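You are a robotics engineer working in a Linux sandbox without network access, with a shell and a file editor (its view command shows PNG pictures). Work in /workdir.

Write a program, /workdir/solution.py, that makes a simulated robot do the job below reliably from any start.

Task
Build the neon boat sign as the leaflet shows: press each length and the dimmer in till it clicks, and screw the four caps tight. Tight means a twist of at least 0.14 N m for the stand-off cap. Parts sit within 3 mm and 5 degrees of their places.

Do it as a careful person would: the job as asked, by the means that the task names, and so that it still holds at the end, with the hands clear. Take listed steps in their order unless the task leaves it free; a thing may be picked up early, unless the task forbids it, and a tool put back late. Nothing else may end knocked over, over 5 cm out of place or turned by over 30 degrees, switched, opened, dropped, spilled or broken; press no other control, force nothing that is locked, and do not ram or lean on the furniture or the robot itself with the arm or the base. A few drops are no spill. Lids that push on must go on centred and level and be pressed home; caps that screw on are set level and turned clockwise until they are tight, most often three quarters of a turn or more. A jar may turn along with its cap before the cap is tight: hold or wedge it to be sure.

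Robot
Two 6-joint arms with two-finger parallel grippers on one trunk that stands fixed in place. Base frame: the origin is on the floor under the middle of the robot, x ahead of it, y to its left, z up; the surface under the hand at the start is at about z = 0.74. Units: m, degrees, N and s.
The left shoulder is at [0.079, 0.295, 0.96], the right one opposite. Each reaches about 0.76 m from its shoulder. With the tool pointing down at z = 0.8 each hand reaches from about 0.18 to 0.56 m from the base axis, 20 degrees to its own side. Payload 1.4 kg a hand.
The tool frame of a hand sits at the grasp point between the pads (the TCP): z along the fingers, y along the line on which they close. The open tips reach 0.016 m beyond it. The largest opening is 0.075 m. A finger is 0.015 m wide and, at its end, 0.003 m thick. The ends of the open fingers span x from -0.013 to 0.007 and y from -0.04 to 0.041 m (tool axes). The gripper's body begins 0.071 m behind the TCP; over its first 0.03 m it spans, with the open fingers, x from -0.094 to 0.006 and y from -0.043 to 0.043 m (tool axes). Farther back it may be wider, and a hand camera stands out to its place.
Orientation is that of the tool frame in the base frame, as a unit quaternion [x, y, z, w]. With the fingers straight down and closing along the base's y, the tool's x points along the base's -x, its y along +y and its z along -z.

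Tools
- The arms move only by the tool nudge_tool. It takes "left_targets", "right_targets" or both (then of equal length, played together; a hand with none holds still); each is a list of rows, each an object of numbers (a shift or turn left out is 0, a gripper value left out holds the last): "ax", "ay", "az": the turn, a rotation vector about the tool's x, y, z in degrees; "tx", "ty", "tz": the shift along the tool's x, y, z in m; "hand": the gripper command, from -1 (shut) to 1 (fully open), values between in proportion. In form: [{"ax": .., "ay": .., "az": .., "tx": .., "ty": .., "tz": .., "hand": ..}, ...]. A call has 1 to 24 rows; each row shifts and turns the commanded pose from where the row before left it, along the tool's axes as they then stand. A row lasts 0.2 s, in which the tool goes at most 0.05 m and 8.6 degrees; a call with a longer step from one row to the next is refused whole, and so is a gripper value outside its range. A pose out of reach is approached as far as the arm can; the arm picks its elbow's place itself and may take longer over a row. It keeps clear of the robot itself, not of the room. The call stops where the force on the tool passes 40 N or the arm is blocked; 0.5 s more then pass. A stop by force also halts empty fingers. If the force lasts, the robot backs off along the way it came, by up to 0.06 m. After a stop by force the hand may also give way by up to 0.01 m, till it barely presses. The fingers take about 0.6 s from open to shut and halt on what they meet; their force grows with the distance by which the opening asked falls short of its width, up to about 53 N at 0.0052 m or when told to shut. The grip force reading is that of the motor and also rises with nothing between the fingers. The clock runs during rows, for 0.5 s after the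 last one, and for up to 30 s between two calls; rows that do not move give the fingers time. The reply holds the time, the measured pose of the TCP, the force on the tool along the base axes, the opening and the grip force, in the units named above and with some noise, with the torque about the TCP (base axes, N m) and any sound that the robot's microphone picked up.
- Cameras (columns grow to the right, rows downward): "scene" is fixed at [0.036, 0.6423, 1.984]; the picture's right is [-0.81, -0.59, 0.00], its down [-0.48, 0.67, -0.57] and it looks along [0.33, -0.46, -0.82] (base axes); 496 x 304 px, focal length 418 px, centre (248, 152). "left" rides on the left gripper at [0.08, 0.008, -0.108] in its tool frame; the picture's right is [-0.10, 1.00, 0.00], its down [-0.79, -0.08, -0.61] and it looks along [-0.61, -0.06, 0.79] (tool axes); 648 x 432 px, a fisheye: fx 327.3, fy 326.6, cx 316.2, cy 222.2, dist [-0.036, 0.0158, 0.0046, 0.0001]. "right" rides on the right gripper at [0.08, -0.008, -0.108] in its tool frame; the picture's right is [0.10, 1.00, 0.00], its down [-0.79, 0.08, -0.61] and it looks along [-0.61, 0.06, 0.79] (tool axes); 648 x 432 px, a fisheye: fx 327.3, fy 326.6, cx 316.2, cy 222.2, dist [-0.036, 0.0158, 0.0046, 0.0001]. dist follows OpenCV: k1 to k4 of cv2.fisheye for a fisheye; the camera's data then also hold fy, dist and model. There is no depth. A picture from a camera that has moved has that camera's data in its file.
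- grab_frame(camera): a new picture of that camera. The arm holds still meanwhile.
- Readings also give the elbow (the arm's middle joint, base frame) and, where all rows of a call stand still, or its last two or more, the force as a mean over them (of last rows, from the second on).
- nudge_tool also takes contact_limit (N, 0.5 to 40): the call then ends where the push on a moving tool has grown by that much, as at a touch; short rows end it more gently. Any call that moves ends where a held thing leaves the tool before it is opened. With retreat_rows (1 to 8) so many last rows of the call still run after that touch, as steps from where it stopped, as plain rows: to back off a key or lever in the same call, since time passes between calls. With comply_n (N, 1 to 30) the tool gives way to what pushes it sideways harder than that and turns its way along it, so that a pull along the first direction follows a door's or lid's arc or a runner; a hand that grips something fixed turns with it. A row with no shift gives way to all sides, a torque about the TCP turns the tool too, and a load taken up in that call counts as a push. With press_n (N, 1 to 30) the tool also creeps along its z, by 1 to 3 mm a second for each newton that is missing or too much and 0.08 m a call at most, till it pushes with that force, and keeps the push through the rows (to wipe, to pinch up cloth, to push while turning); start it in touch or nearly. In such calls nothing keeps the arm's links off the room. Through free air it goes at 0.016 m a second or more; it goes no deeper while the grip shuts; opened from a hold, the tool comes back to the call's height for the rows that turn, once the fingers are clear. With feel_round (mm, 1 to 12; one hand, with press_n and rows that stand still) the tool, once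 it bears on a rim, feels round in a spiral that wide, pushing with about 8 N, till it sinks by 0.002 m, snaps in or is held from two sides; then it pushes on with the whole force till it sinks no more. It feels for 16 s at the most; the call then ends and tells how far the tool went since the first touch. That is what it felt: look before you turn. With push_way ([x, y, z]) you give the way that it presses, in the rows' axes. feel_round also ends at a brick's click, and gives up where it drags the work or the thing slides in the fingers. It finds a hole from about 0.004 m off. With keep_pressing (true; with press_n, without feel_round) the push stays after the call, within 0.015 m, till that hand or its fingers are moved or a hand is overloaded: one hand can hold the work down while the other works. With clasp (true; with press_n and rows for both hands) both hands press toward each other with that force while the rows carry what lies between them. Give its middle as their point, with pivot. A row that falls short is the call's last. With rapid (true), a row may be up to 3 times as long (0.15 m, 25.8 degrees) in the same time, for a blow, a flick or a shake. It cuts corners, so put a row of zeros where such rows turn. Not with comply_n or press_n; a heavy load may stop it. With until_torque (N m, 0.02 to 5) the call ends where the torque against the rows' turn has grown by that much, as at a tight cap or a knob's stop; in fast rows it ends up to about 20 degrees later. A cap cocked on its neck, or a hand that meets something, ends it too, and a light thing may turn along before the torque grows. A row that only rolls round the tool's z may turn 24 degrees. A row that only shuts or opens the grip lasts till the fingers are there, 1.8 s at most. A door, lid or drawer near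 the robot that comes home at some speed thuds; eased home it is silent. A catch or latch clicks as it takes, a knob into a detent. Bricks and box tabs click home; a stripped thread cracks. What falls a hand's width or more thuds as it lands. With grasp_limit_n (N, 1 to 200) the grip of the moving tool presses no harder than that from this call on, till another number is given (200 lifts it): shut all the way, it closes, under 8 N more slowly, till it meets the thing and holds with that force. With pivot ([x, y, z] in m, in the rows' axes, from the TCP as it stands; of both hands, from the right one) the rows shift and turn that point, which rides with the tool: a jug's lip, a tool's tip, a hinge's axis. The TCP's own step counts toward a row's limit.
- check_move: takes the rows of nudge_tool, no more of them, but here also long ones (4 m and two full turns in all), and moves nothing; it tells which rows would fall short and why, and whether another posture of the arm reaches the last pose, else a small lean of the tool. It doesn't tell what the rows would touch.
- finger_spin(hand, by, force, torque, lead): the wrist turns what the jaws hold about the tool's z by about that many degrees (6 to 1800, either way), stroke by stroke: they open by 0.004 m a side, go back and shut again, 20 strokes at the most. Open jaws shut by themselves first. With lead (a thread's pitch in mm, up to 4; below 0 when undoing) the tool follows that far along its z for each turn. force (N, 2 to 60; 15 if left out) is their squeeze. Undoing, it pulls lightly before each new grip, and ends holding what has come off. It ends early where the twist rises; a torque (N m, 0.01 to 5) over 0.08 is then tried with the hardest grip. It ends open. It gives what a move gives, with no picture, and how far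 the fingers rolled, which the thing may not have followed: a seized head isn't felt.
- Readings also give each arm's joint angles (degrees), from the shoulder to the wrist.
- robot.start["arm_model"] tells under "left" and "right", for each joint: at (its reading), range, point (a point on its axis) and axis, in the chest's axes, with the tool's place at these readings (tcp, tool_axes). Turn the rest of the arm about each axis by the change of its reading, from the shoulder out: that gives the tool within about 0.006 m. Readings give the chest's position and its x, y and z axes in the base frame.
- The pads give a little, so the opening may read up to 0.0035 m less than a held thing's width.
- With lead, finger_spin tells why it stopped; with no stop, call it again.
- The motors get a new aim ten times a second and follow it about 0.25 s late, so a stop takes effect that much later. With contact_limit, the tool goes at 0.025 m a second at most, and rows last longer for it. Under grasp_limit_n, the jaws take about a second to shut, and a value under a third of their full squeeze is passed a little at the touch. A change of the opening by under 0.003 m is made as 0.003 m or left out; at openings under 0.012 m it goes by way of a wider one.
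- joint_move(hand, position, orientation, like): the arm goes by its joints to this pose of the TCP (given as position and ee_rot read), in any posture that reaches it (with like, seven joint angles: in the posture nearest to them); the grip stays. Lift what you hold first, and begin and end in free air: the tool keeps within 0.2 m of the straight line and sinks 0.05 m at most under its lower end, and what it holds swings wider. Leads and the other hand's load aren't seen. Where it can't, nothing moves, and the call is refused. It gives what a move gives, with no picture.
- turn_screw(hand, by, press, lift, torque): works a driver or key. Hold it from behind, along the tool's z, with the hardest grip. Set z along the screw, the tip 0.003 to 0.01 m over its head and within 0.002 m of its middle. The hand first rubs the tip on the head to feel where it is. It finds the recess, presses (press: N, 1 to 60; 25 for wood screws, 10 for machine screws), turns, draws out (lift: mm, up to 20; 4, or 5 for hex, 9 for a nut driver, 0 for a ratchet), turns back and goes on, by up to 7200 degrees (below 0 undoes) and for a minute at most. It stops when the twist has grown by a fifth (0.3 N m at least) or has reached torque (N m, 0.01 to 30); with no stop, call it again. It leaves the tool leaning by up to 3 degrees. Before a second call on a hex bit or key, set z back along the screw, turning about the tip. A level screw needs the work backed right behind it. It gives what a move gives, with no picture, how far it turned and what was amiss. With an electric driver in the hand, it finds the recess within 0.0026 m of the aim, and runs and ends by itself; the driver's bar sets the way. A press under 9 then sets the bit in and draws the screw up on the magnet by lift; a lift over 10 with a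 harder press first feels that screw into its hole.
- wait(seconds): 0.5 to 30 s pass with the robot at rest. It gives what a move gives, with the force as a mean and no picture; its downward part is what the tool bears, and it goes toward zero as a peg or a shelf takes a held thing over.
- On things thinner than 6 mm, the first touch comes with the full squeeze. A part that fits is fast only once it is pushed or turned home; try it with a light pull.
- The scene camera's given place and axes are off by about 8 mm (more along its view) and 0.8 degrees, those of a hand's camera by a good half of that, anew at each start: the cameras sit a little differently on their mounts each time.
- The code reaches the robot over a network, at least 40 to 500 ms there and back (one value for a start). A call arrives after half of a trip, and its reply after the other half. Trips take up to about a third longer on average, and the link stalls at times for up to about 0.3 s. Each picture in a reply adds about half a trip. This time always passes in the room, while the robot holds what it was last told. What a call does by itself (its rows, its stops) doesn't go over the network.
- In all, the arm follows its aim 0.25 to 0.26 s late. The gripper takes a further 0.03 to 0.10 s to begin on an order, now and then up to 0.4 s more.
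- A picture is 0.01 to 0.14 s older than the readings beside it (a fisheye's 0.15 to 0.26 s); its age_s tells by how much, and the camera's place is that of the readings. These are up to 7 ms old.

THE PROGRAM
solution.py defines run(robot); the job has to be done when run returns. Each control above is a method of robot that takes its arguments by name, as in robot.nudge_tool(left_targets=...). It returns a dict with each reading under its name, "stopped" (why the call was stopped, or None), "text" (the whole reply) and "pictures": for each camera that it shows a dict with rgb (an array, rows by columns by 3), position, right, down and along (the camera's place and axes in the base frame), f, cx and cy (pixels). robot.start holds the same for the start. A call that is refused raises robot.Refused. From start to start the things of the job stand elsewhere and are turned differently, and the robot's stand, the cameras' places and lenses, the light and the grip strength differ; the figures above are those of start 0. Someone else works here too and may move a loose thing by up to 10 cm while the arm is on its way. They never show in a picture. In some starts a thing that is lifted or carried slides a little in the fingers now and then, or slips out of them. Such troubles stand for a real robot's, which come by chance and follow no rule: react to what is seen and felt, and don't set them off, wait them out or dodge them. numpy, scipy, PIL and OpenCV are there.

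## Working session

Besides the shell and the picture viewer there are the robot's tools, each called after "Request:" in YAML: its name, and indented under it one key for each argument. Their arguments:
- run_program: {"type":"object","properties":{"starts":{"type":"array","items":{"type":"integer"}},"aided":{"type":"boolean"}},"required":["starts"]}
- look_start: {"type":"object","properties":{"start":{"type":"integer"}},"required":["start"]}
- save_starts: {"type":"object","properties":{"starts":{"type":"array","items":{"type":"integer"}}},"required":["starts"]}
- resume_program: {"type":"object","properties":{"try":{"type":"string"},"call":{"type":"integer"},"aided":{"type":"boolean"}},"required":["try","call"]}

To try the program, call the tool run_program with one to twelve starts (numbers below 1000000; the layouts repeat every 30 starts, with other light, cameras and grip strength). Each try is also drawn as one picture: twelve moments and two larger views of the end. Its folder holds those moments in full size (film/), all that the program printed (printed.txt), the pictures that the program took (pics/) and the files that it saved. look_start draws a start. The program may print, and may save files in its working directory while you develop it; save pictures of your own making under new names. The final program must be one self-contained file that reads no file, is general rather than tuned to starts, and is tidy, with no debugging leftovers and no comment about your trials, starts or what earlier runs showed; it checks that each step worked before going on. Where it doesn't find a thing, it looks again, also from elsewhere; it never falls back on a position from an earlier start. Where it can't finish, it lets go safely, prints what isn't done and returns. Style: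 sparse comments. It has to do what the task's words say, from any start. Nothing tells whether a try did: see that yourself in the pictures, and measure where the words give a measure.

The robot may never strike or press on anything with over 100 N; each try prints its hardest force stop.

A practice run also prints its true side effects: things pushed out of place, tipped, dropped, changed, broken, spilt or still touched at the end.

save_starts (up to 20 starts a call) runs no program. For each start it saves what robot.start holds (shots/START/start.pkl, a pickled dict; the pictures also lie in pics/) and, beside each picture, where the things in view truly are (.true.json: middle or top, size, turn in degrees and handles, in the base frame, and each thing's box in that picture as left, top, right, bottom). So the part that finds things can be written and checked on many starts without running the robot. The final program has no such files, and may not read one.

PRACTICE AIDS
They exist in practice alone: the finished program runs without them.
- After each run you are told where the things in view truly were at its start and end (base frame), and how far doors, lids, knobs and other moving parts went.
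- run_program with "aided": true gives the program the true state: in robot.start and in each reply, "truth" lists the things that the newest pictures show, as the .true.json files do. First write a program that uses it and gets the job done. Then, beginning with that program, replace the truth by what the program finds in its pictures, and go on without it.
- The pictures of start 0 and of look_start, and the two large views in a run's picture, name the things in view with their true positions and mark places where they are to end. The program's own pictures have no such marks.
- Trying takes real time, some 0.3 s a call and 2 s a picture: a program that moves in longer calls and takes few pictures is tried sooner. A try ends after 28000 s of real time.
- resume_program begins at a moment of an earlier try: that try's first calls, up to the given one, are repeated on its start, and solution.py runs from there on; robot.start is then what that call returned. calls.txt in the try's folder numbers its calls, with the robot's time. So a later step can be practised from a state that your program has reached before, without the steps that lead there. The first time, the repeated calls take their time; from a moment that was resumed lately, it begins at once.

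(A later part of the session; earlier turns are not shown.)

Request:
run_program:
  starts: [4,13,17,19,22,26,0,11,5,7,14,9]
  aided: true

```text
start 4: the program ran to its end; ended at 593 s after 315 calls; force stops 1, the hardest at 40 N; side effects: none; picture: runs/030_start4/film.png
truly, at the start (base frame, m): sign backboard middle [0.499, -0.045, 0.758], turned -92.0 degrees; neon wave middle [0.326, -0.534, 0.748], turned 94.0 degrees; neon wave middle [0.358, -0.364, 0.748], turned -55.0 degrees; neon hull middle [0.343, 0.287, 0.748], turned -83.0 degrees; neon deck line middle [0.508, 0.257, 0.746], turned 81.0 degrees; neon mast middle [0.404, 0.236, 0.748], turned 2.0 degrees; neon pennant middle [0.402, 0.423, 0.746], turned 83.0 degrees; neon mainsail middle [0.607, 0.462, 0.748], turned -36.0 degrees; neon jib middle [0.642, 0.233, 0.748], turned -10.0 degrees; neon sun middle [0.722, -0.385, 0.748], turned -69.0 degrees; neon horizon middle [0.542, -0.493, 0.746], turned 179.0 degrees; long neon gleam middle [0.511, 0.422, 0.746], turned 106.0 degrees; short neon gleam middle [0.325, 0.464, 0.746], turned 143.0 degrees; neon gull middle [0.311, -0.177, 0.748], turned -66.0 degrees; neon gull middle [0.423, -0.571, 0.748], turned -137.0 degrees; dimmer middle [0.449, 0.483, 0.75], turned -49.0 degrees
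truly, at the end (base frame, m): sign backboard middle [0.499, -0.045, 0.758], turned -92.0 degrees; neon wave middle [0.326, -0.534, 0.748], turned 94.0 degrees; neon wave middle [0.358, -0.364, 0.748], turned -55.0 degrees; neon hull middle [0.343, 0.287, 0.748], turned -83.0 degrees; neon deck line middle [0.461, 0.016, 0.776], turned -92.0 degrees; neon mast middle [0.404, 0.236, 0.748], turned 2.0 degrees; neon mainsail middle [0.607, 0.462, 0.748], turned -36.0 degrees; neon jib middle [0.642, 0.233, 0.748], turned -10.0 degrees; neon sun middle [0.513, -0.154, 0.776], turned -93.0 degrees; neon horizon middle [0.542, -0.502, 0.748], turned -179.0 degrees; long neon gleam middle [0.499, 0.419, 0.748], turned 106.0 degrees; short neon gleam middle [0.318, 0.455, 0.748], turned 143.0 degrees; neon gull middle [0.311, -0.177, 0.748], turned -66.0 degrees; neon gull middle [0.423, -0.571, 0.748], turned -137.0 degrees; dimmer middle [0.449, 0.483, 0.75], turned -49.0 degrees; stand-off cap middle [0.581, -0.38, 0.746], turned -102.0 degrees

start 13: the program ran to its end; ended at 337 s after 190 calls; force stops 0; side effects: none; picture: runs/030_start13/film.png
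truly, at the start (base frame, m): sign backboard middle [0.495, -0.05, 0.758], turned -90.0 degrees; neon wave middle [0.346, -0.315, 0.748], turned -95.0 degrees; neon wave middle [0.392, -0.362, 0.748], turned -91.0 degrees; neon hull middle [0.312, 0.249, 0.748], turned -116.0 degrees; neon deck line middle [0.465, 0.206, 0.748], turned -121.0 degrees; neon mast middle [0.406, 0.226, 0.748], turned -3.0 degrees; neon pennant middle [0.383, 0.398, 0.746], turned 30.0 degrees; neon mainsail middle [0.585, 0.186, 0.748], turned -94.0 degrees; neon jib middle [0.5, 0.413, 0.748], turned 161.0 degrees; neon sun middle [0.635, -0.371, 0.748], turned 177.0 degrees; neon horizon middle [0.441, -0.337, 0.748], turned -82.0 degrees; long neon gleam middle [0.678, 0.344, 0.746], turned -168.0 degrees; short neon gleam middle [0.319, 0.101, 0.746], turned -140.0 degrees; neon gull middle [0.608, -0.274, 0.748], turned -9.0 degrees; neon gull middle [0.531, -0.418, 0.748], turned 129.0 degrees; dimmer middle [0.554, 0.268, 0.75], turned 46.0 degrees
truly, at the end (base frame, m): sign backboard middle [0.496, -0.05, 0.758], turned -90.0 degrees; neon wave middle [0.346, -0.315, 0.748], turned -95.0 degrees; neon wave middle [0.392, -0.362, 0.748], turned -91.0 degrees; neon hull middle [0.312, 0.249, 0.748], turned -116.0 degrees; neon deck line middle [0.455, 0.01, 0.776], turned 90.0 degrees; neon mast middle [0.406, 0.226, 0.748], turned -3.0 degrees; neon mainsail middle [0.585, 0.186, 0.748], turned -94.0 degrees; neon sun middle [0.635, -0.371, 0.748], turned 177.0 degrees; neon horizon middle [0.441, -0.337, 0.748], turned -82.0 degrees; long neon gleam middle [0.29, 0.0, 0.748], turned 90.0 degrees; short neon gleam middle [0.324, 0.095, 0.748], turned -142.0 degrees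; neon gull middle [0.608, -0.274, 0.748], turned -9.0 degrees; neon gull middle [0.531, -0.418, 0.748], turned 129.0 degrees; dimmer middle [0.554, 0.268, 0.75], turned 46.0 degrees; stand-off cap middle [0.698, -0.314, 0.746], turned 90.0 degrees; stand-off cap middle [0.504, -0.544, 0.746], turned -59.0 degrees

start 17: the program ran to its end; ended at 577 s after 313 calls; force stops 0; side effects: none; picture: runs/030_start17/film.png
truly, at the start (base frame, m): sign backboard middle [0.509, -0.038, 0.758], turned -89.0 degrees; neon wave middle [0.318, -0.305, 0.748], turned -90.0 degrees; neon wave middle [0.383, -0.335, 0.748], turned -79.0 degrees; neon hull middle [0.339, 0.254, 0.748], turned -91.0 degrees; neon deck line middle [0.712, 0.185, 0.746], turned -117.0 degrees; neon mast middle [0.404, 0.28, 0.748], turned 19.0 degrees; neon pennant middle [0.396, 0.419, 0.746], turned 157.0 degrees; neon mainsail middle [0.543, 0.219, 0.748], turned -12.0 degrees; neon jib middle [0.589, 0.431, 0.748], turned 94.0 degrees; neon sun middle [0.615, -0.337, 0.748], turned -56.0 degrees; neon horizon middle [0.707, -0.46, 0.746], turned 121.0 degrees; long neon gleam middle [0.461, 0.437, 0.746], turned -60.0 degrees; short neon gleam middle [0.539, 0.356, 0.746], turned 49.0 degrees; neon gull middle [0.418, -0.557, 0.748], turned -135.0 degrees; neon gull middle [0.474, -0.428, 0.748], turned 61.0 degrees; dimmer middle [0.481, 0.335, 0.75], turned -176.0 degrees
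truly, at the end (base frame, m): sign backboard middle [0.509, -0.038, 0.758], turned -89.0 degrees; neon wave middle [0.318, -0.305, 0.748], turned -90.0 degrees; neon wave middle [0.383, -0.335, 0.748], turned -79.0 degrees; neon hull middle [0.339, 0.254, 0.748], turned -91.0 degrees; neon deck line middle [0.467, 0.021, 0.776], turned 91.0 degrees; neon mast middle [0.404, 0.28, 0.748], turned 19.0 degrees; neon mainsail middle [0.543, 0.219, 0.748], turned -12.0 degrees; neon jib middle [0.589, 0.431, 0.748], turned 94.0 degrees; neon sun middle [0.615, -0.337, 0.748], turned -56.0 degrees; neon horizon middle [0.489, -0.147, 0.776], turned -89.0 degrees; long neon gleam middle [0.47, 0.442, 0.748], turned -63.0 degrees; short neon gleam middle [0.529, 0.363, 0.748], turned 51.0 degrees; neon gull middle [0.418, -0.557, 0.748], turned -135.0 degrees; neon gull middle [0.474, -0.428, 0.748], turned 61.0 degrees; dimmer middle [0.481, 0.335, 0.75], turned -176.0 degrees; stand-off cap middle [0.519, -0.266, 0.746], turned -162.0 degrees

start 19: the program ran to its end; ended at 550 s after 278 calls; force stops 1, the hardest at 40 N; side effects: none; picture: runs/030_start19/film.png
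truly, at the start (base frame, m): sign backboard middle [0.485, -0.16, 0.758], turned -88.0 degrees; neon wave middle [0.326, -0.42, 0.748], turned -113.0 degrees; neon wave middle [0.395, -0.452, 0.748], turned -94.0 degrees; neon hull middle [0.339, 0.17, 0.748], turned -77.0 degrees; neon deck line middle [0.446, 0.248, 0.746], turned 170.0 degrees; neon mast middle [0.411, 0.142, 0.748], turned 10.0 degrees; neon pennant middle [0.415, 0.33, 0.746], turned 150.0 degrees; neon mainsail middle [0.505, 0.09, 0.748], turned -76.0 degrees; neon jib middle [0.586, 0.397, 0.748], turned -34.0 degrees; neon sun middle [0.476, -0.457, 0.748], turned -121.0 degrees; neon horizon middle [0.744, -0.476, 0.746], turned -139.0 degrees; long neon gleam middle [0.546, 0.245, 0.746], turned 101.0 degrees; short neon gleam middle [0.34, 0.348, 0.746], turned -56.0 degrees; neon gull middle [0.541, -0.623, 0.748], turned 104.0 degrees; neon gull middle [0.368, -0.558, 0.748], turned 89.0 degrees; dimmer middle [0.607, 0.291, 0.75], turned -87.0 degrees
truly, at the end (base frame, m): sign backboard middle [0.485, -0.16, 0.758], turned -88.0 degrees; neon wave middle [0.326, -0.42, 0.748], turned -113.0 degrees; neon wave middle [0.395, -0.452, 0.748], turned -94.0 degrees; neon hull middle [0.339, 0.17, 0.748], turned -77.0 degrees; neon deck line middle [0.443, 0.234, 0.748], turned 170.0 degrees; neon mast middle [0.411, 0.142, 0.748], turned 10.0 degrees; neon pennant middle [0.409, 0.321, 0.748], turned 150.0 degrees; neon mainsail middle [0.505, 0.09, 0.748], turned -76.0 degrees; neon jib middle [0.586, 0.397, 0.748], turned -34.0 degrees; neon sun middle [0.476, -0.457, 0.748], turned -121.0 degrees; neon horizon middle [0.467, -0.269, 0.776], turned -88.0 degrees; long neon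 gleam middle [0.535, 0.244, 0.748], turned 101.0 degrees; short neon gleam middle [0.349, 0.355, 0.748], turned -57.0 degrees; neon gull middle [0.541, -0.623, 0.748], turned 104.0 degrees; neon gull middle [0.368, -0.558, 0.748], turned 89.0 degrees; dimmer middle [0.607, 0.291, 0.75], turned -87.0 degrees

start 22: the program ran to its end; ended at 286 s after 134 calls; force stops 1, the hardest at 40 N; side effects: none; picture: runs/030_start22/film.png
truly, at the start (base frame, m): sign backboard middle [0.514, -0.169, 0.758], turned -91.0 degrees; neon wave middle [0.328, -0.461, 0.748], turned -101.0 degrees; neon wave middle [0.607, -0.603, 0.748], turned -81.0 degrees; neon hull middle [0.394, 0.185, 0.748], turned -100.0 degrees; neon deck line middle [0.46, 0.113, 0.748], turned -83.0 degrees; neon mast middle [0.462, 0.332, 0.746], turned -173.0 degrees; neon pennant middle [0.739, 0.147, 0.746], turned -131.0 degrees; neon mainsail middle [0.544, 0.122, 0.748], turned -90.0 degrees; neon jib middle [0.649, 0.333, 0.748], turned 179.0 degrees; neon sun middle [0.451, -0.454, 0.748], turned -120.0 degrees; neon horizon middle [0.686, -0.481, 0.746], turned -5.0 degrees; long neon gleam middle [0.657, 0.156, 0.746], turned 4.0 degrees; short neon gleam middle [0.401, 0.325, 0.746], turned 74.0 degrees; neon gull middle [0.421, -0.712, 0.748], turned -137.0 degrees; neon gull middle [0.402, -0.555, 0.748], turned 2.0 degrees; dimmer middle [0.555, 0.263, 0.75], turned 32.0 degrees
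truly, at the end (base frame, m): sign backboard middle [0.514, -0.169, 0.758], turned -91.0 degrees; neon wave middle [0.328, -0.461, 0.748], turned -101.0 degrees; neon wave middle [0.607, -0.603, 0.748], turned -81.0 degrees; neon hull middle [0.394, 0.185, 0.748], turned -100.0 degrees; neon deck line middle [0.46, 0.113, 0.748], turned -83.0 degrees; neon mast middle [0.472, 0.333, 0.748], turned 6.0 degrees; neon pennant middle [0.739, 0.147, 0.746], turned -131.0 degrees; neon mainsail middle [0.544, 0.122, 0.748], turned -90.0 degrees; neon jib middle [0.649, 0.333, 0.748], turned 179.0 degrees; neon sun middle [0.451, -0.454, 0.748], turned -120.0 degrees; neon horizon middle [0.686, -0.481, 0.746], turned -5.0 degrees; long neon gleam middle [0.324, -0.046, 0.748], turned -90.0 degrees; short neon gleam middle [0.391, 0.328, 0.748], turned 74.0 degrees; neon gull middle [0.421, -0.712, 0.748], turned -137.0 degrees; neon gull middle [0.402, -0.555, 0.748], turned 2.0 degrees; dimmer middle [0.555, 0.263, 0.75], turned 32.0 degrees

start 26: the program ran to its end; ended at 678 s after 273 calls; force stops 0; side effects: none; picture: runs/030_start26/film.png
truly, at the start (base frame, m): sign backboard middle [0.495, -0.1, 0.758], turned -90.0 degrees; neon wave middle [0.513, -0.384, 0.748], turned -106.0 degrees; neon wave middle [0.323, -0.132, 0.748], turned -88.0 degrees; neon hull middle [0.356, 0.184, 0.748], turned -91.0 degrees; neon deck line middle [0.545, 0.432, 0.746], turned 90.0 degrees; neon mast middle [0.451, 0.207, 0.746], turned 169.0 degrees; neon pennant middle [0.324, 0.023, 0.746], turned 16.0 degrees; neon mainsail middle [0.55, 0.14, 0.748], turned -98.0 degrees; neon jib middle [0.547, 0.266, 0.748], turned 115.0 degrees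; neon sun middle [0.408, -0.364, 0.748], turned 93.0 degrees; neon horizon middle [0.68, -0.401, 0.746], turned 47.0 degrees; long neon gleam middle [0.713, 0.261, 0.746], turned 85.0 degrees; short neon gleam middle [0.421, 0.363, 0.746], turned 166.0 degrees; neon gull middle [0.356, -0.47, 0.748], turned -51.0 degrees; neon gull middle [0.368, -0.58, 0.748], turned -170.0 degrees; dimmer middle [0.661, 0.05, 0.75], turned -4.0 degrees
truly, at the end (base frame, m): sign backboard middle [0.495, -0.1, 0.758], turned -90.0 degrees; neon wave middle [0.513, -0.384, 0.748], turned -106.0 degrees; neon wave middle [0.323, -0.132, 0.748], turned -88.0 degrees; neon hull middle [0.356, 0.184, 0.748], turned -91.0 degrees; neon deck line middle [0.545, 0.432, 0.746], turned 90.0 degrees; neon mast middle [0.451, 0.207, 0.746], turned 169.0 degrees; neon pennant middle [0.324, 0.023, 0.746], turned 16.0 degrees; neon mainsail middle [0.55, 0.14, 0.748], turned -98.0 degrees; neon jib middle [0.547, 0.266, 0.748], turned 115.0 degrees; neon sun middle [0.408, -0.364, 0.748], turned 93.0 degrees; neon horizon middle [0.68, -0.401, 0.746], turned 47.0 degrees; long neon gleam middle [0.445, -0.208, 0.776], turned 90.0 degrees; short neon gleam middle [0.421, 0.363, 0.746], turned 166.0 degrees; neon gull middle [0.356, -0.47, 0.748], turned -51.0 degrees; neon gull middle [0.368, -0.58, 0.748], turned -170.0 degrees; dimmer middle [0.661, 0.05, 0.75], turned -4.0 degrees

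start 0: the program ran to its end; ended at 631 s after 314 calls; force stops 0; side effects: none; picture: runs/030_start0/film.png
truly, at the start (base frame, m): sign backboard middle [0.495, -0.05, 0.758], turned -90.0 degrees; neon wave middle [0.399, -0.376, 0.748], turned -92.0 degrees; neon wave middle [0.662, -0.372, 0.748], turned 89.0 degrees; neon hull middle [0.308, 0.091, 0.748], turned -84.0 degrees; neon deck line middle [0.458, 0.213, 0.746], turned -102.0 degrees; neon mast middle [0.41, 0.268, 0.748], turned 5.0 degrees; neon pennant middle [0.743, 0.376, 0.746], turned 158.0 degrees; neon mainsail middle [0.554, 0.204, 0.748], turned -88.0 degrees; neon jib middle [0.534, 0.327, 0.748], turned -88.0 degrees; neon sun middle [0.605, -0.577, 0.748], turned 45.0 degrees; neon horizon middle [0.397, -0.584, 0.746], turned 77.0 degrees; long neon gleam middle [0.649, 0.191, 0.746], turned 115.0 degrees; short neon gleam middle [0.553, 0.428, 0.746], turned 7.0 degrees; neon gull middle [0.455, -0.283, 0.748], turned -98.0 degrees; neon gull middle [0.517, -0.362, 0.748], turned 102.0 degrees; dimmer middle [0.337, 0.258, 0.75], turned 63.0 degrees
truly, at the end (base frame, m): sign backboard middle [0.495, -0.05, 0.758], turned -90.0 degrees; neon wave middle [0.399, -0.376, 0.748], turned -92.0 degrees; neon wave middle [0.662, -0.372, 0.748], turned 89.0 degrees; neon hull middle [0.308, 0.091, 0.748], turned -84.0 degrees; neon deck line middle [0.463, 0.212, 0.748], turned -103.0 degrees; neon mast middle [0.395, 0.267, 0.746], turned -177.0 degrees; neon pennant middle [0.607, -0.032, 0.78], turned 84.0 degrees; neon mainsail middle [0.554, 0.204, 0.748], turned -88.0 degrees; neon jib middle [0.534, 0.327, 0.748], turned -88.0 degrees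; neon sun middle [0.605, -0.577, 0.748], turned 45.0 degrees; neon horizon middle [0.386, -0.582, 0.748], turned 76.0 degrees; long neon gleam middle [0.637, 0.186, 0.748], turned 115.0 degrees; short neon gleam middle [0.552, 0.439, 0.748], turned 7.0 degrees; neon gull middle [0.455, -0.283, 0.748], turned -98.0 degrees; neon gull middle [0.517, -0.362, 0.748], turned 102.0 degrees; stand-off cap middle [0.495, -0.427, 0.746], turned 114.0 degrees

start 11: the program ran to its end; ended at 584 s after 349 calls; force stops 0; side effects: none; picture: runs/030_start11/film.png
truly, at the start (base frame, m): sign backboard middle [0.532, 0.013, 0.758], turned -93.0 degrees; neon wave middle [0.337, -0.063, 0.748], turned 98.0 degrees; neon wave middle [0.414, -0.366, 0.748], turned -168.0 degrees; neon hull middle [0.344, 0.318, 0.748], turned -72.0 degrees; neon deck line middle [0.595, 0.47, 0.746], turned -99.0 degrees; neon mast middle [0.391, 0.546, 0.746], turned 47.0 degrees; neon pennant middle [0.509, 0.419, 0.746], turned -112.0 degrees; neon mainsail middle [0.689, 0.314, 0.748], turned -60.0 degrees; neon jib middle [0.538, 0.315, 0.748], turned 92.0 degrees; neon sun middle [0.641, -0.235, 0.748], turned -173.0 degrees; neon horizon middle [0.361, -0.261, 0.746], turned -156.0 degrees; long neon gleam middle [0.338, 0.095, 0.746], turned -84.0 degrees; short neon gleam middle [0.449, 0.444, 0.746], turned -31.0 degrees; neon gull middle [0.55, -0.456, 0.748], turned 79.0 degrees; neon gull middle [0.6, -0.38, 0.748], turned -117.0 degrees; dimmer middle [0.433, 0.31, 0.75], turned -174.0 degrees
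truly, at the end (base frame, m): sign backboard middle [0.531, 0.013, 0.758], turned -93.0 degrees; neon wave middle [0.337, -0.063, 0.748], turned 98.0 degrees; neon wave middle [0.414, -0.366, 0.748], turned -168.0 degrees; neon hull middle [0.344, 0.318, 0.748], turned -72.0 degrees; neon deck line middle [0.374, 0.448, 0.748], turned 150.0 degrees; neon mast middle [0.382, 0.536, 0.748], turned -133.0 degrees; neon mainsail middle [0.689, 0.314, 0.748], turned -60.0 degrees; neon jib middle [0.538, 0.315, 0.748], turned 92.0 degrees; neon horizon middle [0.366, -0.27, 0.748], turned -156.0 degrees; long neon gleam middle [0.346, 0.095, 0.748], turned -86.0 degrees; neon gull middle [0.55, -0.456, 0.748], turned 79.0 degrees; neon gull middle [0.6, -0.38, 0.748], turned -117.0 degrees; dimmer middle [0.433, 0.31, 0.75], turned -174.0 degrees; stand-off cap middle [0.537, -0.266, 0.746], turned -97.0 degrees; stand-off cap middle [0.725, -0.448, 0.746], turned 55.0 degrees; stand-off cap middle [0.482, -0.283, 0.746], turned 42.0 degrees

start 5: the program ran to its end; ended at 430 s after 237 calls; force stops 0; side effects: none; picture: runs/030_start5/film.png
truly, at the start (base frame, m): sign backboard middle [0.375, -0.069, 0.758], turned -175.0 degrees; neon wave middle [0.23, -0.336, 0.748], turned 57.0 degrees; neon wave middle [0.316, -0.33, 0.748], turned -90.0 degrees; neon hull middle [0.247, 0.272, 0.748], turned -81.0 degrees; neon deck line middle [0.418, 0.232, 0.746], turned 3.0 degrees; neon mast middle [0.313, 0.282, 0.748], turned -3.0 degrees; neon pennant middle [0.379, 0.489, 0.746], turned -41.0 degrees; neon mainsail middle [0.532, 0.165, 0.748], turned -180.0 degrees; neon jib middle [0.638, 0.361, 0.748], turned -17.0 degrees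; neon sun middle [0.457, -0.506, 0.748], turned -96.0 degrees; neon horizon middle [0.395, -0.393, 0.746], turned -52.0 degrees; long neon gleam middle [0.229, 0.448, 0.746], turned 109.0 degrees; short neon gleam middle [0.449, 0.493, 0.746], turned 139.0 degrees; neon gull middle [0.259, -0.526, 0.748], turned 59.0 degrees; neon gull middle [0.563, -0.492, 0.748], turned 65.0 degrees; dimmer middle [0.407, 0.413, 0.75], turned -35.0 degrees
truly, at the end (base frame, m): sign backboard middle [0.375, -0.069, 0.758], turned -175.0 degrees; neon wave middle [0.23, -0.336, 0.748], turned 57.0 degrees; neon wave middle [0.316, -0.33, 0.748], turned -90.0 degrees; neon hull middle [0.247, 0.272, 0.748], turned -81.0 degrees; neon deck line middle [0.417, 0.242, 0.748], turned 4.0 degrees; neon mast middle [0.313, 0.282, 0.748], turned -3.0 degrees; neon pennant middle [0.414, -0.179, 0.78], turned 10.0 degrees; neon mainsail middle [0.532, 0.165, 0.748], turned -180.0 degrees; neon jib middle [0.638, 0.361, 0.748], turned -17.0 degrees; neon sun middle [0.457, -0.506, 0.748], turned -96.0 degrees; neon horizon middle [0.399, -0.387, 0.748], turned -52.0 degrees; long neon gleam middle [0.336, 0.133, 0.748], turned 32.0 degrees; short neon gleam middle [0.26, -0.001, 0.776], turned -174.0 degrees; neon gull middle [0.259, -0.526, 0.748], turned 59.0 degrees; neon gull middle [0.563, -0.492, 0.748], turned 65.0 degrees; dimmer middle [0.407, 0.413, 0.75], turned -35.0 degrees

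start 7: the program ran to its end; ended at 417 s after 232 calls; force stops 0; side effects: none; picture: runs/030_start7/film.png
truly, at the start (base frame, m): sign backboard middle [0.499, -0.05, 0.758], turned -90.0 degrees; neon wave middle [0.362, -0.345, 0.748], turned -83.0 degrees; neon wave middle [0.597, -0.412, 0.748], turned -172.0 degrees; neon hull middle [0.36, 0.275, 0.748], turned 71.0 degrees; neon deck line middle [0.324, -0.057, 0.746], turned 81.0 degrees; neon mast middle [0.54, 0.443, 0.746], turned 79.0 degrees; neon pennant middle [0.389, 0.49, 0.746], turned 61.0 degrees; neon mainsail middle [0.531, 0.209, 0.748], turned -85.0 degrees; neon jib middle [0.544, 0.327, 0.748], turned -6.0 degrees; neon sun middle [0.464, -0.382, 0.748], turned -117.0 degrees; neon horizon middle [0.342, -0.555, 0.746], turned -128.0 degrees; long neon gleam middle [0.653, 0.174, 0.746], turned -157.0 degrees; short neon gleam middle [0.373, 0.414, 0.746], turned 63.0 degrees; neon gull middle [0.371, -0.455, 0.748], turned 24.0 degrees; neon gull middle [0.515, -0.485, 0.748], turned -25.0 degrees; dimmer middle [0.674, 0.374, 0.75], turned 94.0 degrees
truly, at the end (base frame, m): sign backboard middle [0.504, -0.051, 0.758], turned -89.0 degrees; neon wave middle [0.362, -0.345, 0.748], turned -83.0 degrees; neon wave middle [0.597, -0.412, 0.748], turned -172.0 degrees; neon hull middle [0.36, 0.275, 0.748], turned 71.0 degrees; neon deck line middle [0.314, -0.055, 0.748], turned 83.0 degrees; neon mast middle [0.537, 0.431, 0.748], turned -101.0 degrees; neon mainsail middle [0.531, 0.209, 0.748], turned -85.0 degrees; neon jib middle [0.544, 0.327, 0.748], turned -6.0 degrees; neon sun middle [0.464, -0.382, 0.748], turned -117.0 degrees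; neon horizon middle [0.346, -0.558, 0.748], turned -125.0 degrees; long neon gleam middle [0.296, -0.194, 0.748], turned 90.0 degrees; short neon gleam middle [0.363, 0.418, 0.748], turned 63.0 degrees; neon gull middle [0.371, -0.455, 0.748], turned 24.0 degrees; neon gull middle [0.515, -0.485, 0.748], turned -25.0 degrees; dimmer middle [0.674, 0.374, 0.75], turned 94.0 degrees; stand-off cap middle [0.591, -0.342, 0.746], turned 13.0 degrees

start 14: the program ran to its end; ended at 362 s after 211 calls; force stops 0; side effects: none; picture: runs/030_start14/film.png
truly, at the start (base frame, m): sign backboard middle [0.421, -0.094, 0.758], turned -85.0 degrees; neon wave middle [0.215, -0.308, 0.748], turned -91.0 degrees; neon wave middle [0.293, -0.416, 0.748], turned -88.0 degrees; neon hull middle [0.258, 0.201, 0.748], turned -88.0 degrees; neon deck line middle [0.342, 0.455, 0.746], turned 161.0 degrees; neon mast middle [0.306, 0.189, 0.748], turned 2.0 degrees; neon pennant middle [0.394, 0.322, 0.746], turned 179.0 degrees; neon mainsail middle [0.448, 0.194, 0.748], turned 112.0 degrees; neon jib middle [0.603, 0.17, 0.748], turned -138.0 degrees; neon sun middle [0.397, -0.575, 0.748], turned 6.0 degrees; neon horizon middle [0.368, -0.462, 0.746], turned -135.0 degrees; long neon gleam middle [0.218, 0.429, 0.746], turned 150.0 degrees; short neon gleam middle [0.351, 0.211, 0.746], turned -130.0 degrees; neon gull middle [0.23, -0.618, 0.748], turned 124.0 degrees; neon gull middle [0.226, -0.453, 0.748], turned 73.0 degrees; dimmer middle [0.327, 0.325, 0.75], turned 48.0 degrees
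truly, at the end (base frame, m): sign backboard middle [0.421, -0.094, 0.758], turned -85.0 degrees; neon wave middle [0.308, -0.032, 0.776], turned -86.0 degrees; neon wave middle [0.319, -0.172, 0.776], turned -85.0 degrees; neon hull middle [0.258, 0.201, 0.748], turned -88.0 degrees; neon deck line middle [0.337, 0.441, 0.748], turned 160.0 degrees; neon mast middle [0.306, 0.189, 0.748], turned 2.0 degrees; neon pennant middle [0.394, 0.31, 0.748], turned 178.0 degrees; neon mainsail middle [0.448, 0.194, 0.748], turned 112.0 degrees; neon jib middle [0.603, 0.17, 0.748], turned -138.0 degrees; neon sun middle [0.397, -0.575, 0.748], turned 6.0 degrees; neon horizon middle [0.376, -0.47, 0.748], turned -135.0 degrees; long neon gleam middle [0.376, 0.137, 0.748], turned -120.0 degrees; short neon gleam middle [0.358, 0.206, 0.748], turned -128.0 degrees; neon gull middle [0.23, -0.618, 0.748], turned 124.0 degrees; neon gull middle [0.226, -0.453, 0.748], turned 73.0 degrees; dimmer middle [0.327, 0.325, 0.75], turned 48.0 degrees

start 9: the program ran to its end; ended at 461 s after 239 calls; force stops 0; side effects: none; picture: runs/030_start9/film.png
truly, at the start (base frame, m): sign backboard middle [0.395, -0.05, 0.758], turned -90.0 degrees; neon wave middle [0.244, -0.313, 0.748], turned 79.0 degrees; neon wave middle [0.396, -0.334, 0.748], turned -77.0 degrees; neon hull middle [0.278, 0.235, 0.748], turned 123.0 degrees; neon deck line middle [0.565, 0.054, 0.746], turned -94.0 degrees; neon mast middle [0.275, 0.501, 0.746], turned -99.0 degrees; neon pennant middle [0.226, 0.071, 0.746], turned -126.0 degrees; neon mainsail middle [0.467, 0.265, 0.748], turned 99.0 degrees; neon jib middle [0.47, 0.494, 0.748], turned 2.0 degrees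; neon sun middle [0.469, -0.341, 0.748], turned -100.0 degrees; neon horizon middle [0.554, -0.385, 0.746], turned -91.0 degrees; long neon gleam middle [0.403, 0.37, 0.746], turned 162.0 degrees; short neon gleam middle [0.303, 0.424, 0.746], turned -124.0 degrees; neon gull middle [0.213, -0.473, 0.748], turned 80.0 degrees; neon gull middle [0.3, -0.461, 0.748], turned -95.0 degrees; dimmer middle [0.603, 0.382, 0.75], turned -62.0 degrees
truly, at the end (base frame, m): sign backboard middle [0.395, -0.05, 0.758], turned -90.0 degrees; neon wave middle [0.244, -0.313, 0.748], turned 79.0 degrees; neon wave middle [0.396, -0.334, 0.748], turned -77.0 degrees; neon hull middle [0.278, 0.235, 0.748], turned 123.0 degrees; neon deck line middle [0.29, -0.583, 0.748], turned -179.0 degrees; neon mast middle [0.276, 0.515, 0.748], turned 81.0 degrees; neon pennant middle [0.508, -0.025, 0.776], turned -90.0 degrees; neon mainsail middle [0.467, 0.265, 0.748], turned 99.0 degrees; neon jib middle [0.47, 0.494, 0.748], turned 2.0 degrees; neon sun middle [0.469, -0.341, 0.748], turned -100.0 degrees; neon horizon middle [0.559, -0.385, 0.748], turned -89.0 degrees; long neon gleam middle [0.398, 0.356, 0.748], turned 161.0 degrees; short neon gleam middle [0.309, 0.421, 0.748], turned -124.0 degrees; neon gull middle [0.213, -0.473, 0.748], turned 80.0 degrees; neon gull middle [0.3, -0.461, 0.748], turned -95.0 degrees; dimmer middle [0.603, 0.382, 0.75], turned -62.0 degrees
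```

```bash
cd /workdir; for s in 4 13 17 19 22 26 0 11 5 7 14 9; do echo "== $s"; grep -E "^(MOVE|TOP|TROUBLE|LOST|END|Trace)|LIES|RAKED|UNSETT|ADRIFT|force" runs/030_start$s/log.txt | grep -v "roll None" | sed -E 's/ from \[.*to \[[^]]*\]//; s/hold \[[^]]*\]//; s/ +/ /g' | cut -c1-170; done
```

```text
== 4
MOVE pennant left cost 7.4 seat None tilt 47 t 121.1 call 68
TROUBLE a pose is out of reach 
MOVE pennant left cost 8.3 seat None tilt 47 t 160.5 call 91
 LIES 44 pennant 29 0.88 [ 2.04 1.98 2.01 -1.35 -0.37 -0.86 2.63 4.54 3.59] [([0.612, -0.028, 0.78], -98.0, 13)]
TOP pennant right poke 0.0 [ 6.34 -3.64 31.27] cost 2.5 tilt 41 t 227.9 call 132
 #137 nudge_tool: stopped in row 5 (right hand): the force on the tool passed its limit at 40 N (the readings are from after the stop); the commanded pose is now the meas
TROUBLE the pennant does not click 
 LIES 46 pennant 32 0.94 [ 2.81 2.49 2.65 -0.32 -2.48 -1.4 2.12 6.41 4.27] [([0.612, -0.028, 0.78], -101.0, 14)]
TROUBLE the pennant does not lie in its place 
LOST no pennant can be found within reach
 UNSETTLED [-0.08 -0.63 1.88 -1.43 0.5 -0.15]
 UNSETTLED [-0.61 0.56 -2.64 0.52 -0.93 0.06]
 ADRIFT [-0.63 0.62 -2.75 0.55 -0.93 0.06]
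 UNSETTLED [ 0.1 -0.2 0.04 0.16 0.28 1.56]
MOVE sun right cost 6.1 carry [ 0.51 -0.31] tilt 41 t 380.2 call 193
MOVE sun right cost 1.2 seat None tilt 12 t 405.7 call 208
TROUBLE the deck line does not lie where it was seen 
MOVE deck line left cost 0.6 seat None tilt 12 t 472.7 call 249
LOST rolled
LOST rolled
LOST rolled
LOST rolled
 UNSETTLED [ 0.68 -0.98 2.39 -1.4 0.12 0.25]
TROUBLE the short gleam does not lie where it was seen 
LOST rolled
END 593.1 [('deck line', 'seated'), ('sun', 'seated')]
== 13
MOVE pennant left cost 8.3 seat None tilt 33 t 114.3 call 65
 UNSETTLED [ 0.22 -0.9 1.38 -1.69 0.04 -0.73]
 LIES 35 pennant 33 1.00 [ 0.93 0.91 0.92 -0.61 -0.34 -0.47 2.01 3.09 2.55] [([0.608, -0.025, 0.777], -89.0, 0)]
TOP pennant right poke 0.0 [ 3.67 -2.9 31.9 ] cost 2.1 tilt 33 t 167.1 call 97
MOVE deck line left cost 0.5 seat None tilt 12 t 180.4 call 104
 UNSETTLED [ 0.46 1.58 -0.65 -0.95 0.7 -0.27]
LOST rolled
LOST rolled
MOVE long gleam left cost 5.5 carry [0.3 0. ] tilt 33 t 224.2 call 128
LOST rolled
 UNSETTLED [-0.09 -0.53 1.64 -1.04 -0.21 -0.95]
 UNSETTLED [ 0.17 -0.99 1.73 -1.57 -0.46 -0.94]
TROUBLE the short gleam rests on another side than expected 
LOST rolled
END 337.1 [('deck line', 'seated'), ('pennant', 'seated')]
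== 17
MOVE deck line left cost 8.8 rake [ 0.03 -0.05] tilt 51 t 108.7 call 55
 RAKED [('deck line', array([0.67, 0.2 , 0.74]))] [([0.666, 0.202, 0.746], -138.0, 90)]
MOVE deck line left cost 5.7 carry [0.37 0.5 ] tilt 37 t 135.0 call 69
MOVE deck line left cost 0.3 seat None tilt 12 t 186.4 call 99
MOVE horizon right cost 6.3 carry [ 0.34 -0.55] tilt 44 t 326.6 call 173
MOVE horizon right cost 0.5 seat None tilt 12 t 376.1 call 201
MOVE pennant left cost 7.9 seat None tilt 47 t 442.9 call 241
 UNSETTLED [ 0.55 -1.57 2.68 -1.95 -0.02 -0.5 ]
 ADRIFT [ 0.59 -1.48 2.58 -1.94 -0.02 -0.61]
 LIES 95 pennant 30 0.91 [ 0.53 0.48 0.51 -1.31 -1.48 -1.4 4.56 2.56 3.56] [([0.62, -0.011, 0.777], 89.0, 22)]
TOP pennant right poke 0.0 [ 2.98 -5.58 31.27] cost 2.6 tilt 41 t 498.9 call 272
LOST rolled
 UNSETTLED [-0.13 1.02 -2.16 0.54 -0.21 0.73]
 UNSETTLED [-0.23 1.32 -2.74 0.74 -0.39 -0.2 ]
 ADRIFT [-0.21 1.36 -2.82 0.85 -0.39 -0.2 ]
LOST rolled
LOST rolled
END 576.1 [('deck line', 'seated'), ('pennant', 'seated'), ('horizon', 'seated')]
== 19
 UNSETTLED [ 0.05 -0.06 -0.28 -0.06 1.47 1.7 ]
MOVE horizon right cost 5.9 rake [ 0.05 -0.04] tilt 51 t 197.4 call 90
 RAKED [] [([0.739, -0.475, 0.746], -140.0, 90)]
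 UNSETTLED [ 0.01 -0.28 1.55 -0.74 -0.01 0.02]
MOVE horizon right cost 5.6 rake [ 0.05 -0.04] tilt 44 t 246.2 call 111
 UNSETTLED [-0.47 -0.63 2.96 -1.7 0.19 0.07]
 UNSETTLED [ 0.14 0.3 -0.05 -0.5 1.69 1.05]
 RAKED [] [([0.739, -0.474, 0.746], -140.0, 90)]
MOVE horizon right cost 5.6 rake [ 0.05 -0.04] tilt 44 t 285.5 call 130
 UNSETTLED [-0.51 0.2 1.22 -2.22 -0.02 0.2 ]
 #137 nudge_tool: stopped in row 4 (right hand): the force on the tool passed its limit at 40 N (the readings are from after the stop); the commanded pose is now the meas
TROUBLE stopped in row 4 (right hand): the force on the tool passed its limit at 40 N (the readings are from after the stop); the commanded pose is now the measured one 
MOVE horizon right cost 6.0 rake [ 0.05 -0.04] tilt 51 t 307.0 call 141
 UNSETTLED [-0.13 -0.33 -0.19 -2.18 -0.37 -1.41]
 RAKED [('horizon', array([ 0.69, -0.47, 0.74]))] [([0.703, -0.465, 0.746], -147.0, 90)]
MOVE horizon right cost 4.9 rake [ 0.04 -0.03] tilt 44 t 336.0 call 156
 RAKED [('horizon', array([ 0.67, -0.45, 0.74]))] [([0.678, -0.446, 0.746], -153.0, 90)]
MOVE horizon right cost 5.9 carry [ 0.3 -0.02] tilt 41 t 367.4 call 170
 UNSETTLED [-0.23 0.27 -1.74 -0.25 -0.01 -0.34]
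 UNSETTLED [ 0.03 -0.71 3.02 -1.56 -0.1 0.13]
 ADRIFT [ 0.02 -0.72 3.02 -1.67 -0.11 0.45]
MOVE horizon right cost 0.6 seat None tilt 12 t 426.8 call 204
 UNSETTLED [ 0.16 0.13 -2.17 -0.22 -0.1 -0.07]
LOST rolled
LOST rolled
LOST rolled
LOST rolled
LOST rolled
END 549.8 [('horizon', 'seated')]
== 22
 UNSETTLED [ 0.1 -0.21 0.27 -0.39 -0.11 1.57]
LOST no pennant can be found within reach
LOST rolled
LOST rolled
LOST no pennant can be found within reach
LOST rolled
MOVE long gleam left cost 4.4 rake [-0.05 0.03] tilt 35 t 164.2 call 76
 UNSETTLED [-0.59 -0.07 0.07 -1.04 -0.37 -1.55]
 RAKED [('long gleam', array([0.65, 0.17, 0.74]))] []
MOVE long gleam left cost 4.5 carry [ 0.32 -0.05] tilt 37 t 197.8 call 90
 #118 nudge_tool: stopped in row 2 (left hand): the force on the tool passed its limit at 40 N (the readings are from after the stop); the commanded pose is now the measu
TROUBLE stopped in row 2 (left hand): the force on the tool passed its limit at 40 N (the readings are from after the stop); the commanded pose is now the measured one 
LOST rolled
LOST rolled
END 285.3 []
== 26
 UNSETTLED [ 0.18 -0.02 0.09 -0.06 -0.38 1.59]
MOVE long gleam left cost 8.8 rake [-0.01 0.05] tilt 44 t 124.0 call 56
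 UNSETTLED [-0.31 -0.5 1.68 -1. 0. 0.05]
 RAKED [('long gleam', array([0.69, 0.26, 0.74]))] []
MOVE long gleam left cost 8.4 rake [0.01 0.04] tilt 44 t 154.5 call 71
 UNSETTLED [ 0.15 1.43 -2.22 1.59 0.13 -0.02]
 UNSETTLED [-0.21 -0.34 -0.37 -1.66 0.55 0.25]
 RAKED [('long gleam', array([0.66, 0.26, 0.74]))] []
 UNSETTLED [-0.46 -0.02 0.48 1.62 -0.09 -0.33]
MOVE long gleam left cost 9.1 carry [ 0.32 -0.26] tilt 41 t 222.8 call 101
MOVE long gleam right cost 0.7 seat None tilt 0 t 254.1 call 117
 UNSETTLED [-0.17 -1.63 0.14 0.2 0.79 0.23]
MOVE dimmer left cost 12.9 carry [0.44 0.43] tilt 41 t 299.9 call 139
TROUBLE the dimmer does not lie where it was seen 
 UNSETTLED [-0.05 -0.13 0.08 0.39 0.92 -1.66]
 UNSETTLED [-0.23 0.96 -1.52 0.88 0.28 -0.21]
LOST no dimmer can be found within reach
END 677.1 [('long gleam', 'seated')]
== 0
MOVE pennant left cost 6.3 carry [0.39 0.46] tilt 47 t 117.1 call 55
TROUBLE the pennant rests on another side than expected 
MOVE pennant left cost 6.1 seat None tilt 47 t 191.9 call 96
TROUBLE the board is not where it was 
MOVE pennant left cost 4.6 carry [0.42 0.41] tilt 24 t 246.7 call 123
 UNSETTLED [ 0.1 0.24 0.14 -0.13 -0.18 1.67]
MOVE pennant left cost 8.4 seat None tilt 41 t 308.1 call 153
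 UNSETTLED [-0.09 1.51 -2.85 0.86 0.13 -0.92]
 ADRIFT [-0.11 1.54 -2.89 0.82 0.12 -0.9 ]
 LIES 72 pennant 31 0.94 [ 8.52 8.09 8.3 0.54 -1.87 -0.67 1.32 6.3 3.81] [([0.607, -0.032, 0.78], 84.0, 16)]
TROUBLE the pennant does not lie in its place 
MOVE pennant left cost 17.9 carry [0.63 0.36] tilt 41 t 440.8 call 233
 UNSETTLED [-0.08 4.04 -3.45 0.71 0.34 -0.17]
 ADRIFT [-0.09 3.5 -3.8 0.06 0.34 -0.07]
TROUBLE the pennant rests on another side than expected 
LOST no pennant can be found within reach
LOST rolled
LOST rolled
 UNSETTLED [-0.11 -0.03 0.49 -0.4 0.22 -1.68]
LOST no pennant can be found within reach
LOST rolled
 UNSETTLED [-0.02 0.82 -2.25 0.63 -0.17 -0.55]
LOST rolled
LOST rolled
END 630.8 []
== 11
MOVE pennant left cost 11.5 seat None tilt 47 t 116.4 call 67
TROUBLE the board is not where it was 
MOVE pennant left cost 13.1 seat None tilt 47 t 167.8 call 99
TROUBLE the board is not where it was 
MOVE pennant left cost 13.2 seat None tilt 47 t 218.4 call 130
TROUBLE the board is not where it was 
MOVE pennant left cost 14.8 carry [0.34 0.19] tilt 12 t 268.8 call 161
MOVE pennant right cost 10.9 seat None tilt 47 t 294.8 call 177
 UNSETTLED [ 1.18 -2.47 5.3 -2.69 -0.36 -0.44]
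 ADRIFT [ 1.19 -2.46 5.28 -2.72 -0.35 -0.44]
 UNSETTLED [-1.38 -2.2 4.41 -2.95 -0.57 -0.15]
 ADRIFT [-1.39 -2.19 4.4 -2.96 -0.58 -0.05]
 LIES 69 pennant 29 0.88 [-1.72 -1.79 -1.76 -0.54 -1.83 -1.18 3.15 1.37 2.26] [([0.645, 0.032, 0.777], 83.0, 0)]
TOP pennant left poke 0.0 [-5.67 -6.35 30.59] cost 3.3 tilt 47 t 363.2 call 216
TROUBLE the short gleam rests on another side than expected 
MOVE short gleam left cost 2.2 seat None tilt 33 t 419.2 call 249
MOVE deck line left cost 4.4 carry [0.39 0.46] tilt 29 t 461.2 call 278
LOST rolled
LOST rolled
LOST rolled
LOST rolled
END 583.4 [('pennant', 'seated'), ('short gleam', 'seated')]
== 5
MOVE pennant left cost 4.5 seat None tilt 47 t 121.3 call 67
 LIES 35 pennant 33 1.00 [-3.93 -4.18 -4.05 -1.64 1.07 -0.28 4.84 1.68 3.26] [([0.414, -0.179, 0.78], 10.0, 14)]
TROUBLE the pennant does not lie in its place 
LOST no pennant can be found within reach
 UNSETTLED [ 0.48 0.89 1.7 -1.46 0.31 -0.35]
LOST rolled
LOST rolled
LOST rolled
LOST rolled
TROUBLE the long gleam rests on another side than expected 
MOVE long gleam left cost 8.2 carry [0.27 0.12] tilt 30 t 273.0 call 151
 UNSETTLED [ 1.01 -1.1 1.8 -0.67 0.74 0.17]
TROUBLE the long gleam has moved 
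 UNSETTLED [-0.02 -1.33 1.77 -1.13 0.01 -0.04]
TROUBLE the long gleam does not lie where it was seen 
 UNSETTLED [ 1.17 -1.3 1.99 -1.25 0.19 0.05]
LOST rolled
MOVE short gleam left cost 1.8 seat None tilt 0 t 396.1 call 215
END 429.8 [('short gleam', 'seated')]
== 7
MOVE pennant left cost 8.5 seat None tilt 47 t 114.3 call 65
 UNSETTLED [ 1.32 -0.92 1.63 -1.55 0.12 -0.82]
 LIES 35 pennant 33 1.00 [ 0.92 0.88 0.9 -1.11 0.14 -0.48 1.84 3.04 2.44] [([0.612, -0.025, 0.777], -88.0, 0)]
TOP pennant right poke 0.0 [ 6.34 -3.64 31.27] cost 2.5 tilt 41 t 167.2 call 97
TROUBLE the pennant does not click 
 LIES 37 pennant 30 0.91 [ 0.74 0.7 0.72 -1.07 0.56 -0.26 1.96 2.81 2.39] [([0.613, -0.025, 0.777], -88.0, 0)]
TOP pennant left poke 0.0 [-7.62 -4.72 30.59] cost 4.7 tilt 47 t 190.5 call 109
TROUBLE the pennant does not click 
 UNSETTLED [ 1.32 -1.22 6.23 -4.19 0.02 -1.16]
 ADRIFT [ 1.3 -1.2 6.17 -4.17 0.01 -1.15]
 LIES 39 pennant 32 0.97 [ 0.76 0.67 0.71 -1.71 0.56 -0.57 1.51 2.65 2.08] [([0.612, -0.025, 0.777], -86.0, 0)]
TOP pennant right poke 0.0 [-1.02 -5.58 31.27] cost 6.6 tilt 41 t 235.8 call 130
 UNSETTLED [-0.31 -1.59 2.74 -2.15 0.97 0.9 ]
 ADRIFT [-0.34 -1.52 2.69 -2.18 0.97 1.01]
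LOST rolled
LOST rolled
LOST rolled
MOVE long gleam left cost 6.8 carry [ 0.32 -0.19] tilt 37 t 333.6 call 185
LOST rolled
LOST rolled
END 416.8 [('pennant', 'seated')]
== 14
MOVE wave right cost 13.9 carry [ 0.27 -0.58] tilt 20 t 86.6 call 52
MOVE wave right cost 0.5 seat None tilt 12 t 119.6 call 68
MOVE wave right cost 0.4 seat None tilt 12 t 147.7 call 88
LOST rolled
LOST rolled
TROUBLE the pennant rests on another side than expected 
LOST rolled
LOST rolled
MOVE long gleam left cost 11.8 carry [0.37 0.14] tilt 15 t 279.6 call 169
LOST rolled
LOST rolled
END 362.1 [('wave', 'seated'), ('wave', 'seated')]
== 9
MOVE pennant right cost 9.3 carry [ 0.3 -0.58] tilt 6 t 114.2 call 55
MOVE pennant right cost 1.5 seat None tilt 24 t 171.6 call 85
 UNSETTLED [-0.02 0.86 -2.35 1.34 0.02 -0.07]
 ADRIFT [-0.06 0.87 -2.65 1.54 0.01 -0.07]
MOVE deck line right cost 5.9 carry [ 0.3 -0.58] tilt 37 t 246.2 call 128
LOST rolled
LOST rolled
TROUBLE the horizon rests on another side than expected 
LOST rolled
LOST rolled
TROUBLE the short gleam rests on another side than expected 
LOST rolled
END 460.6 [('pennant', 'seated')]
```

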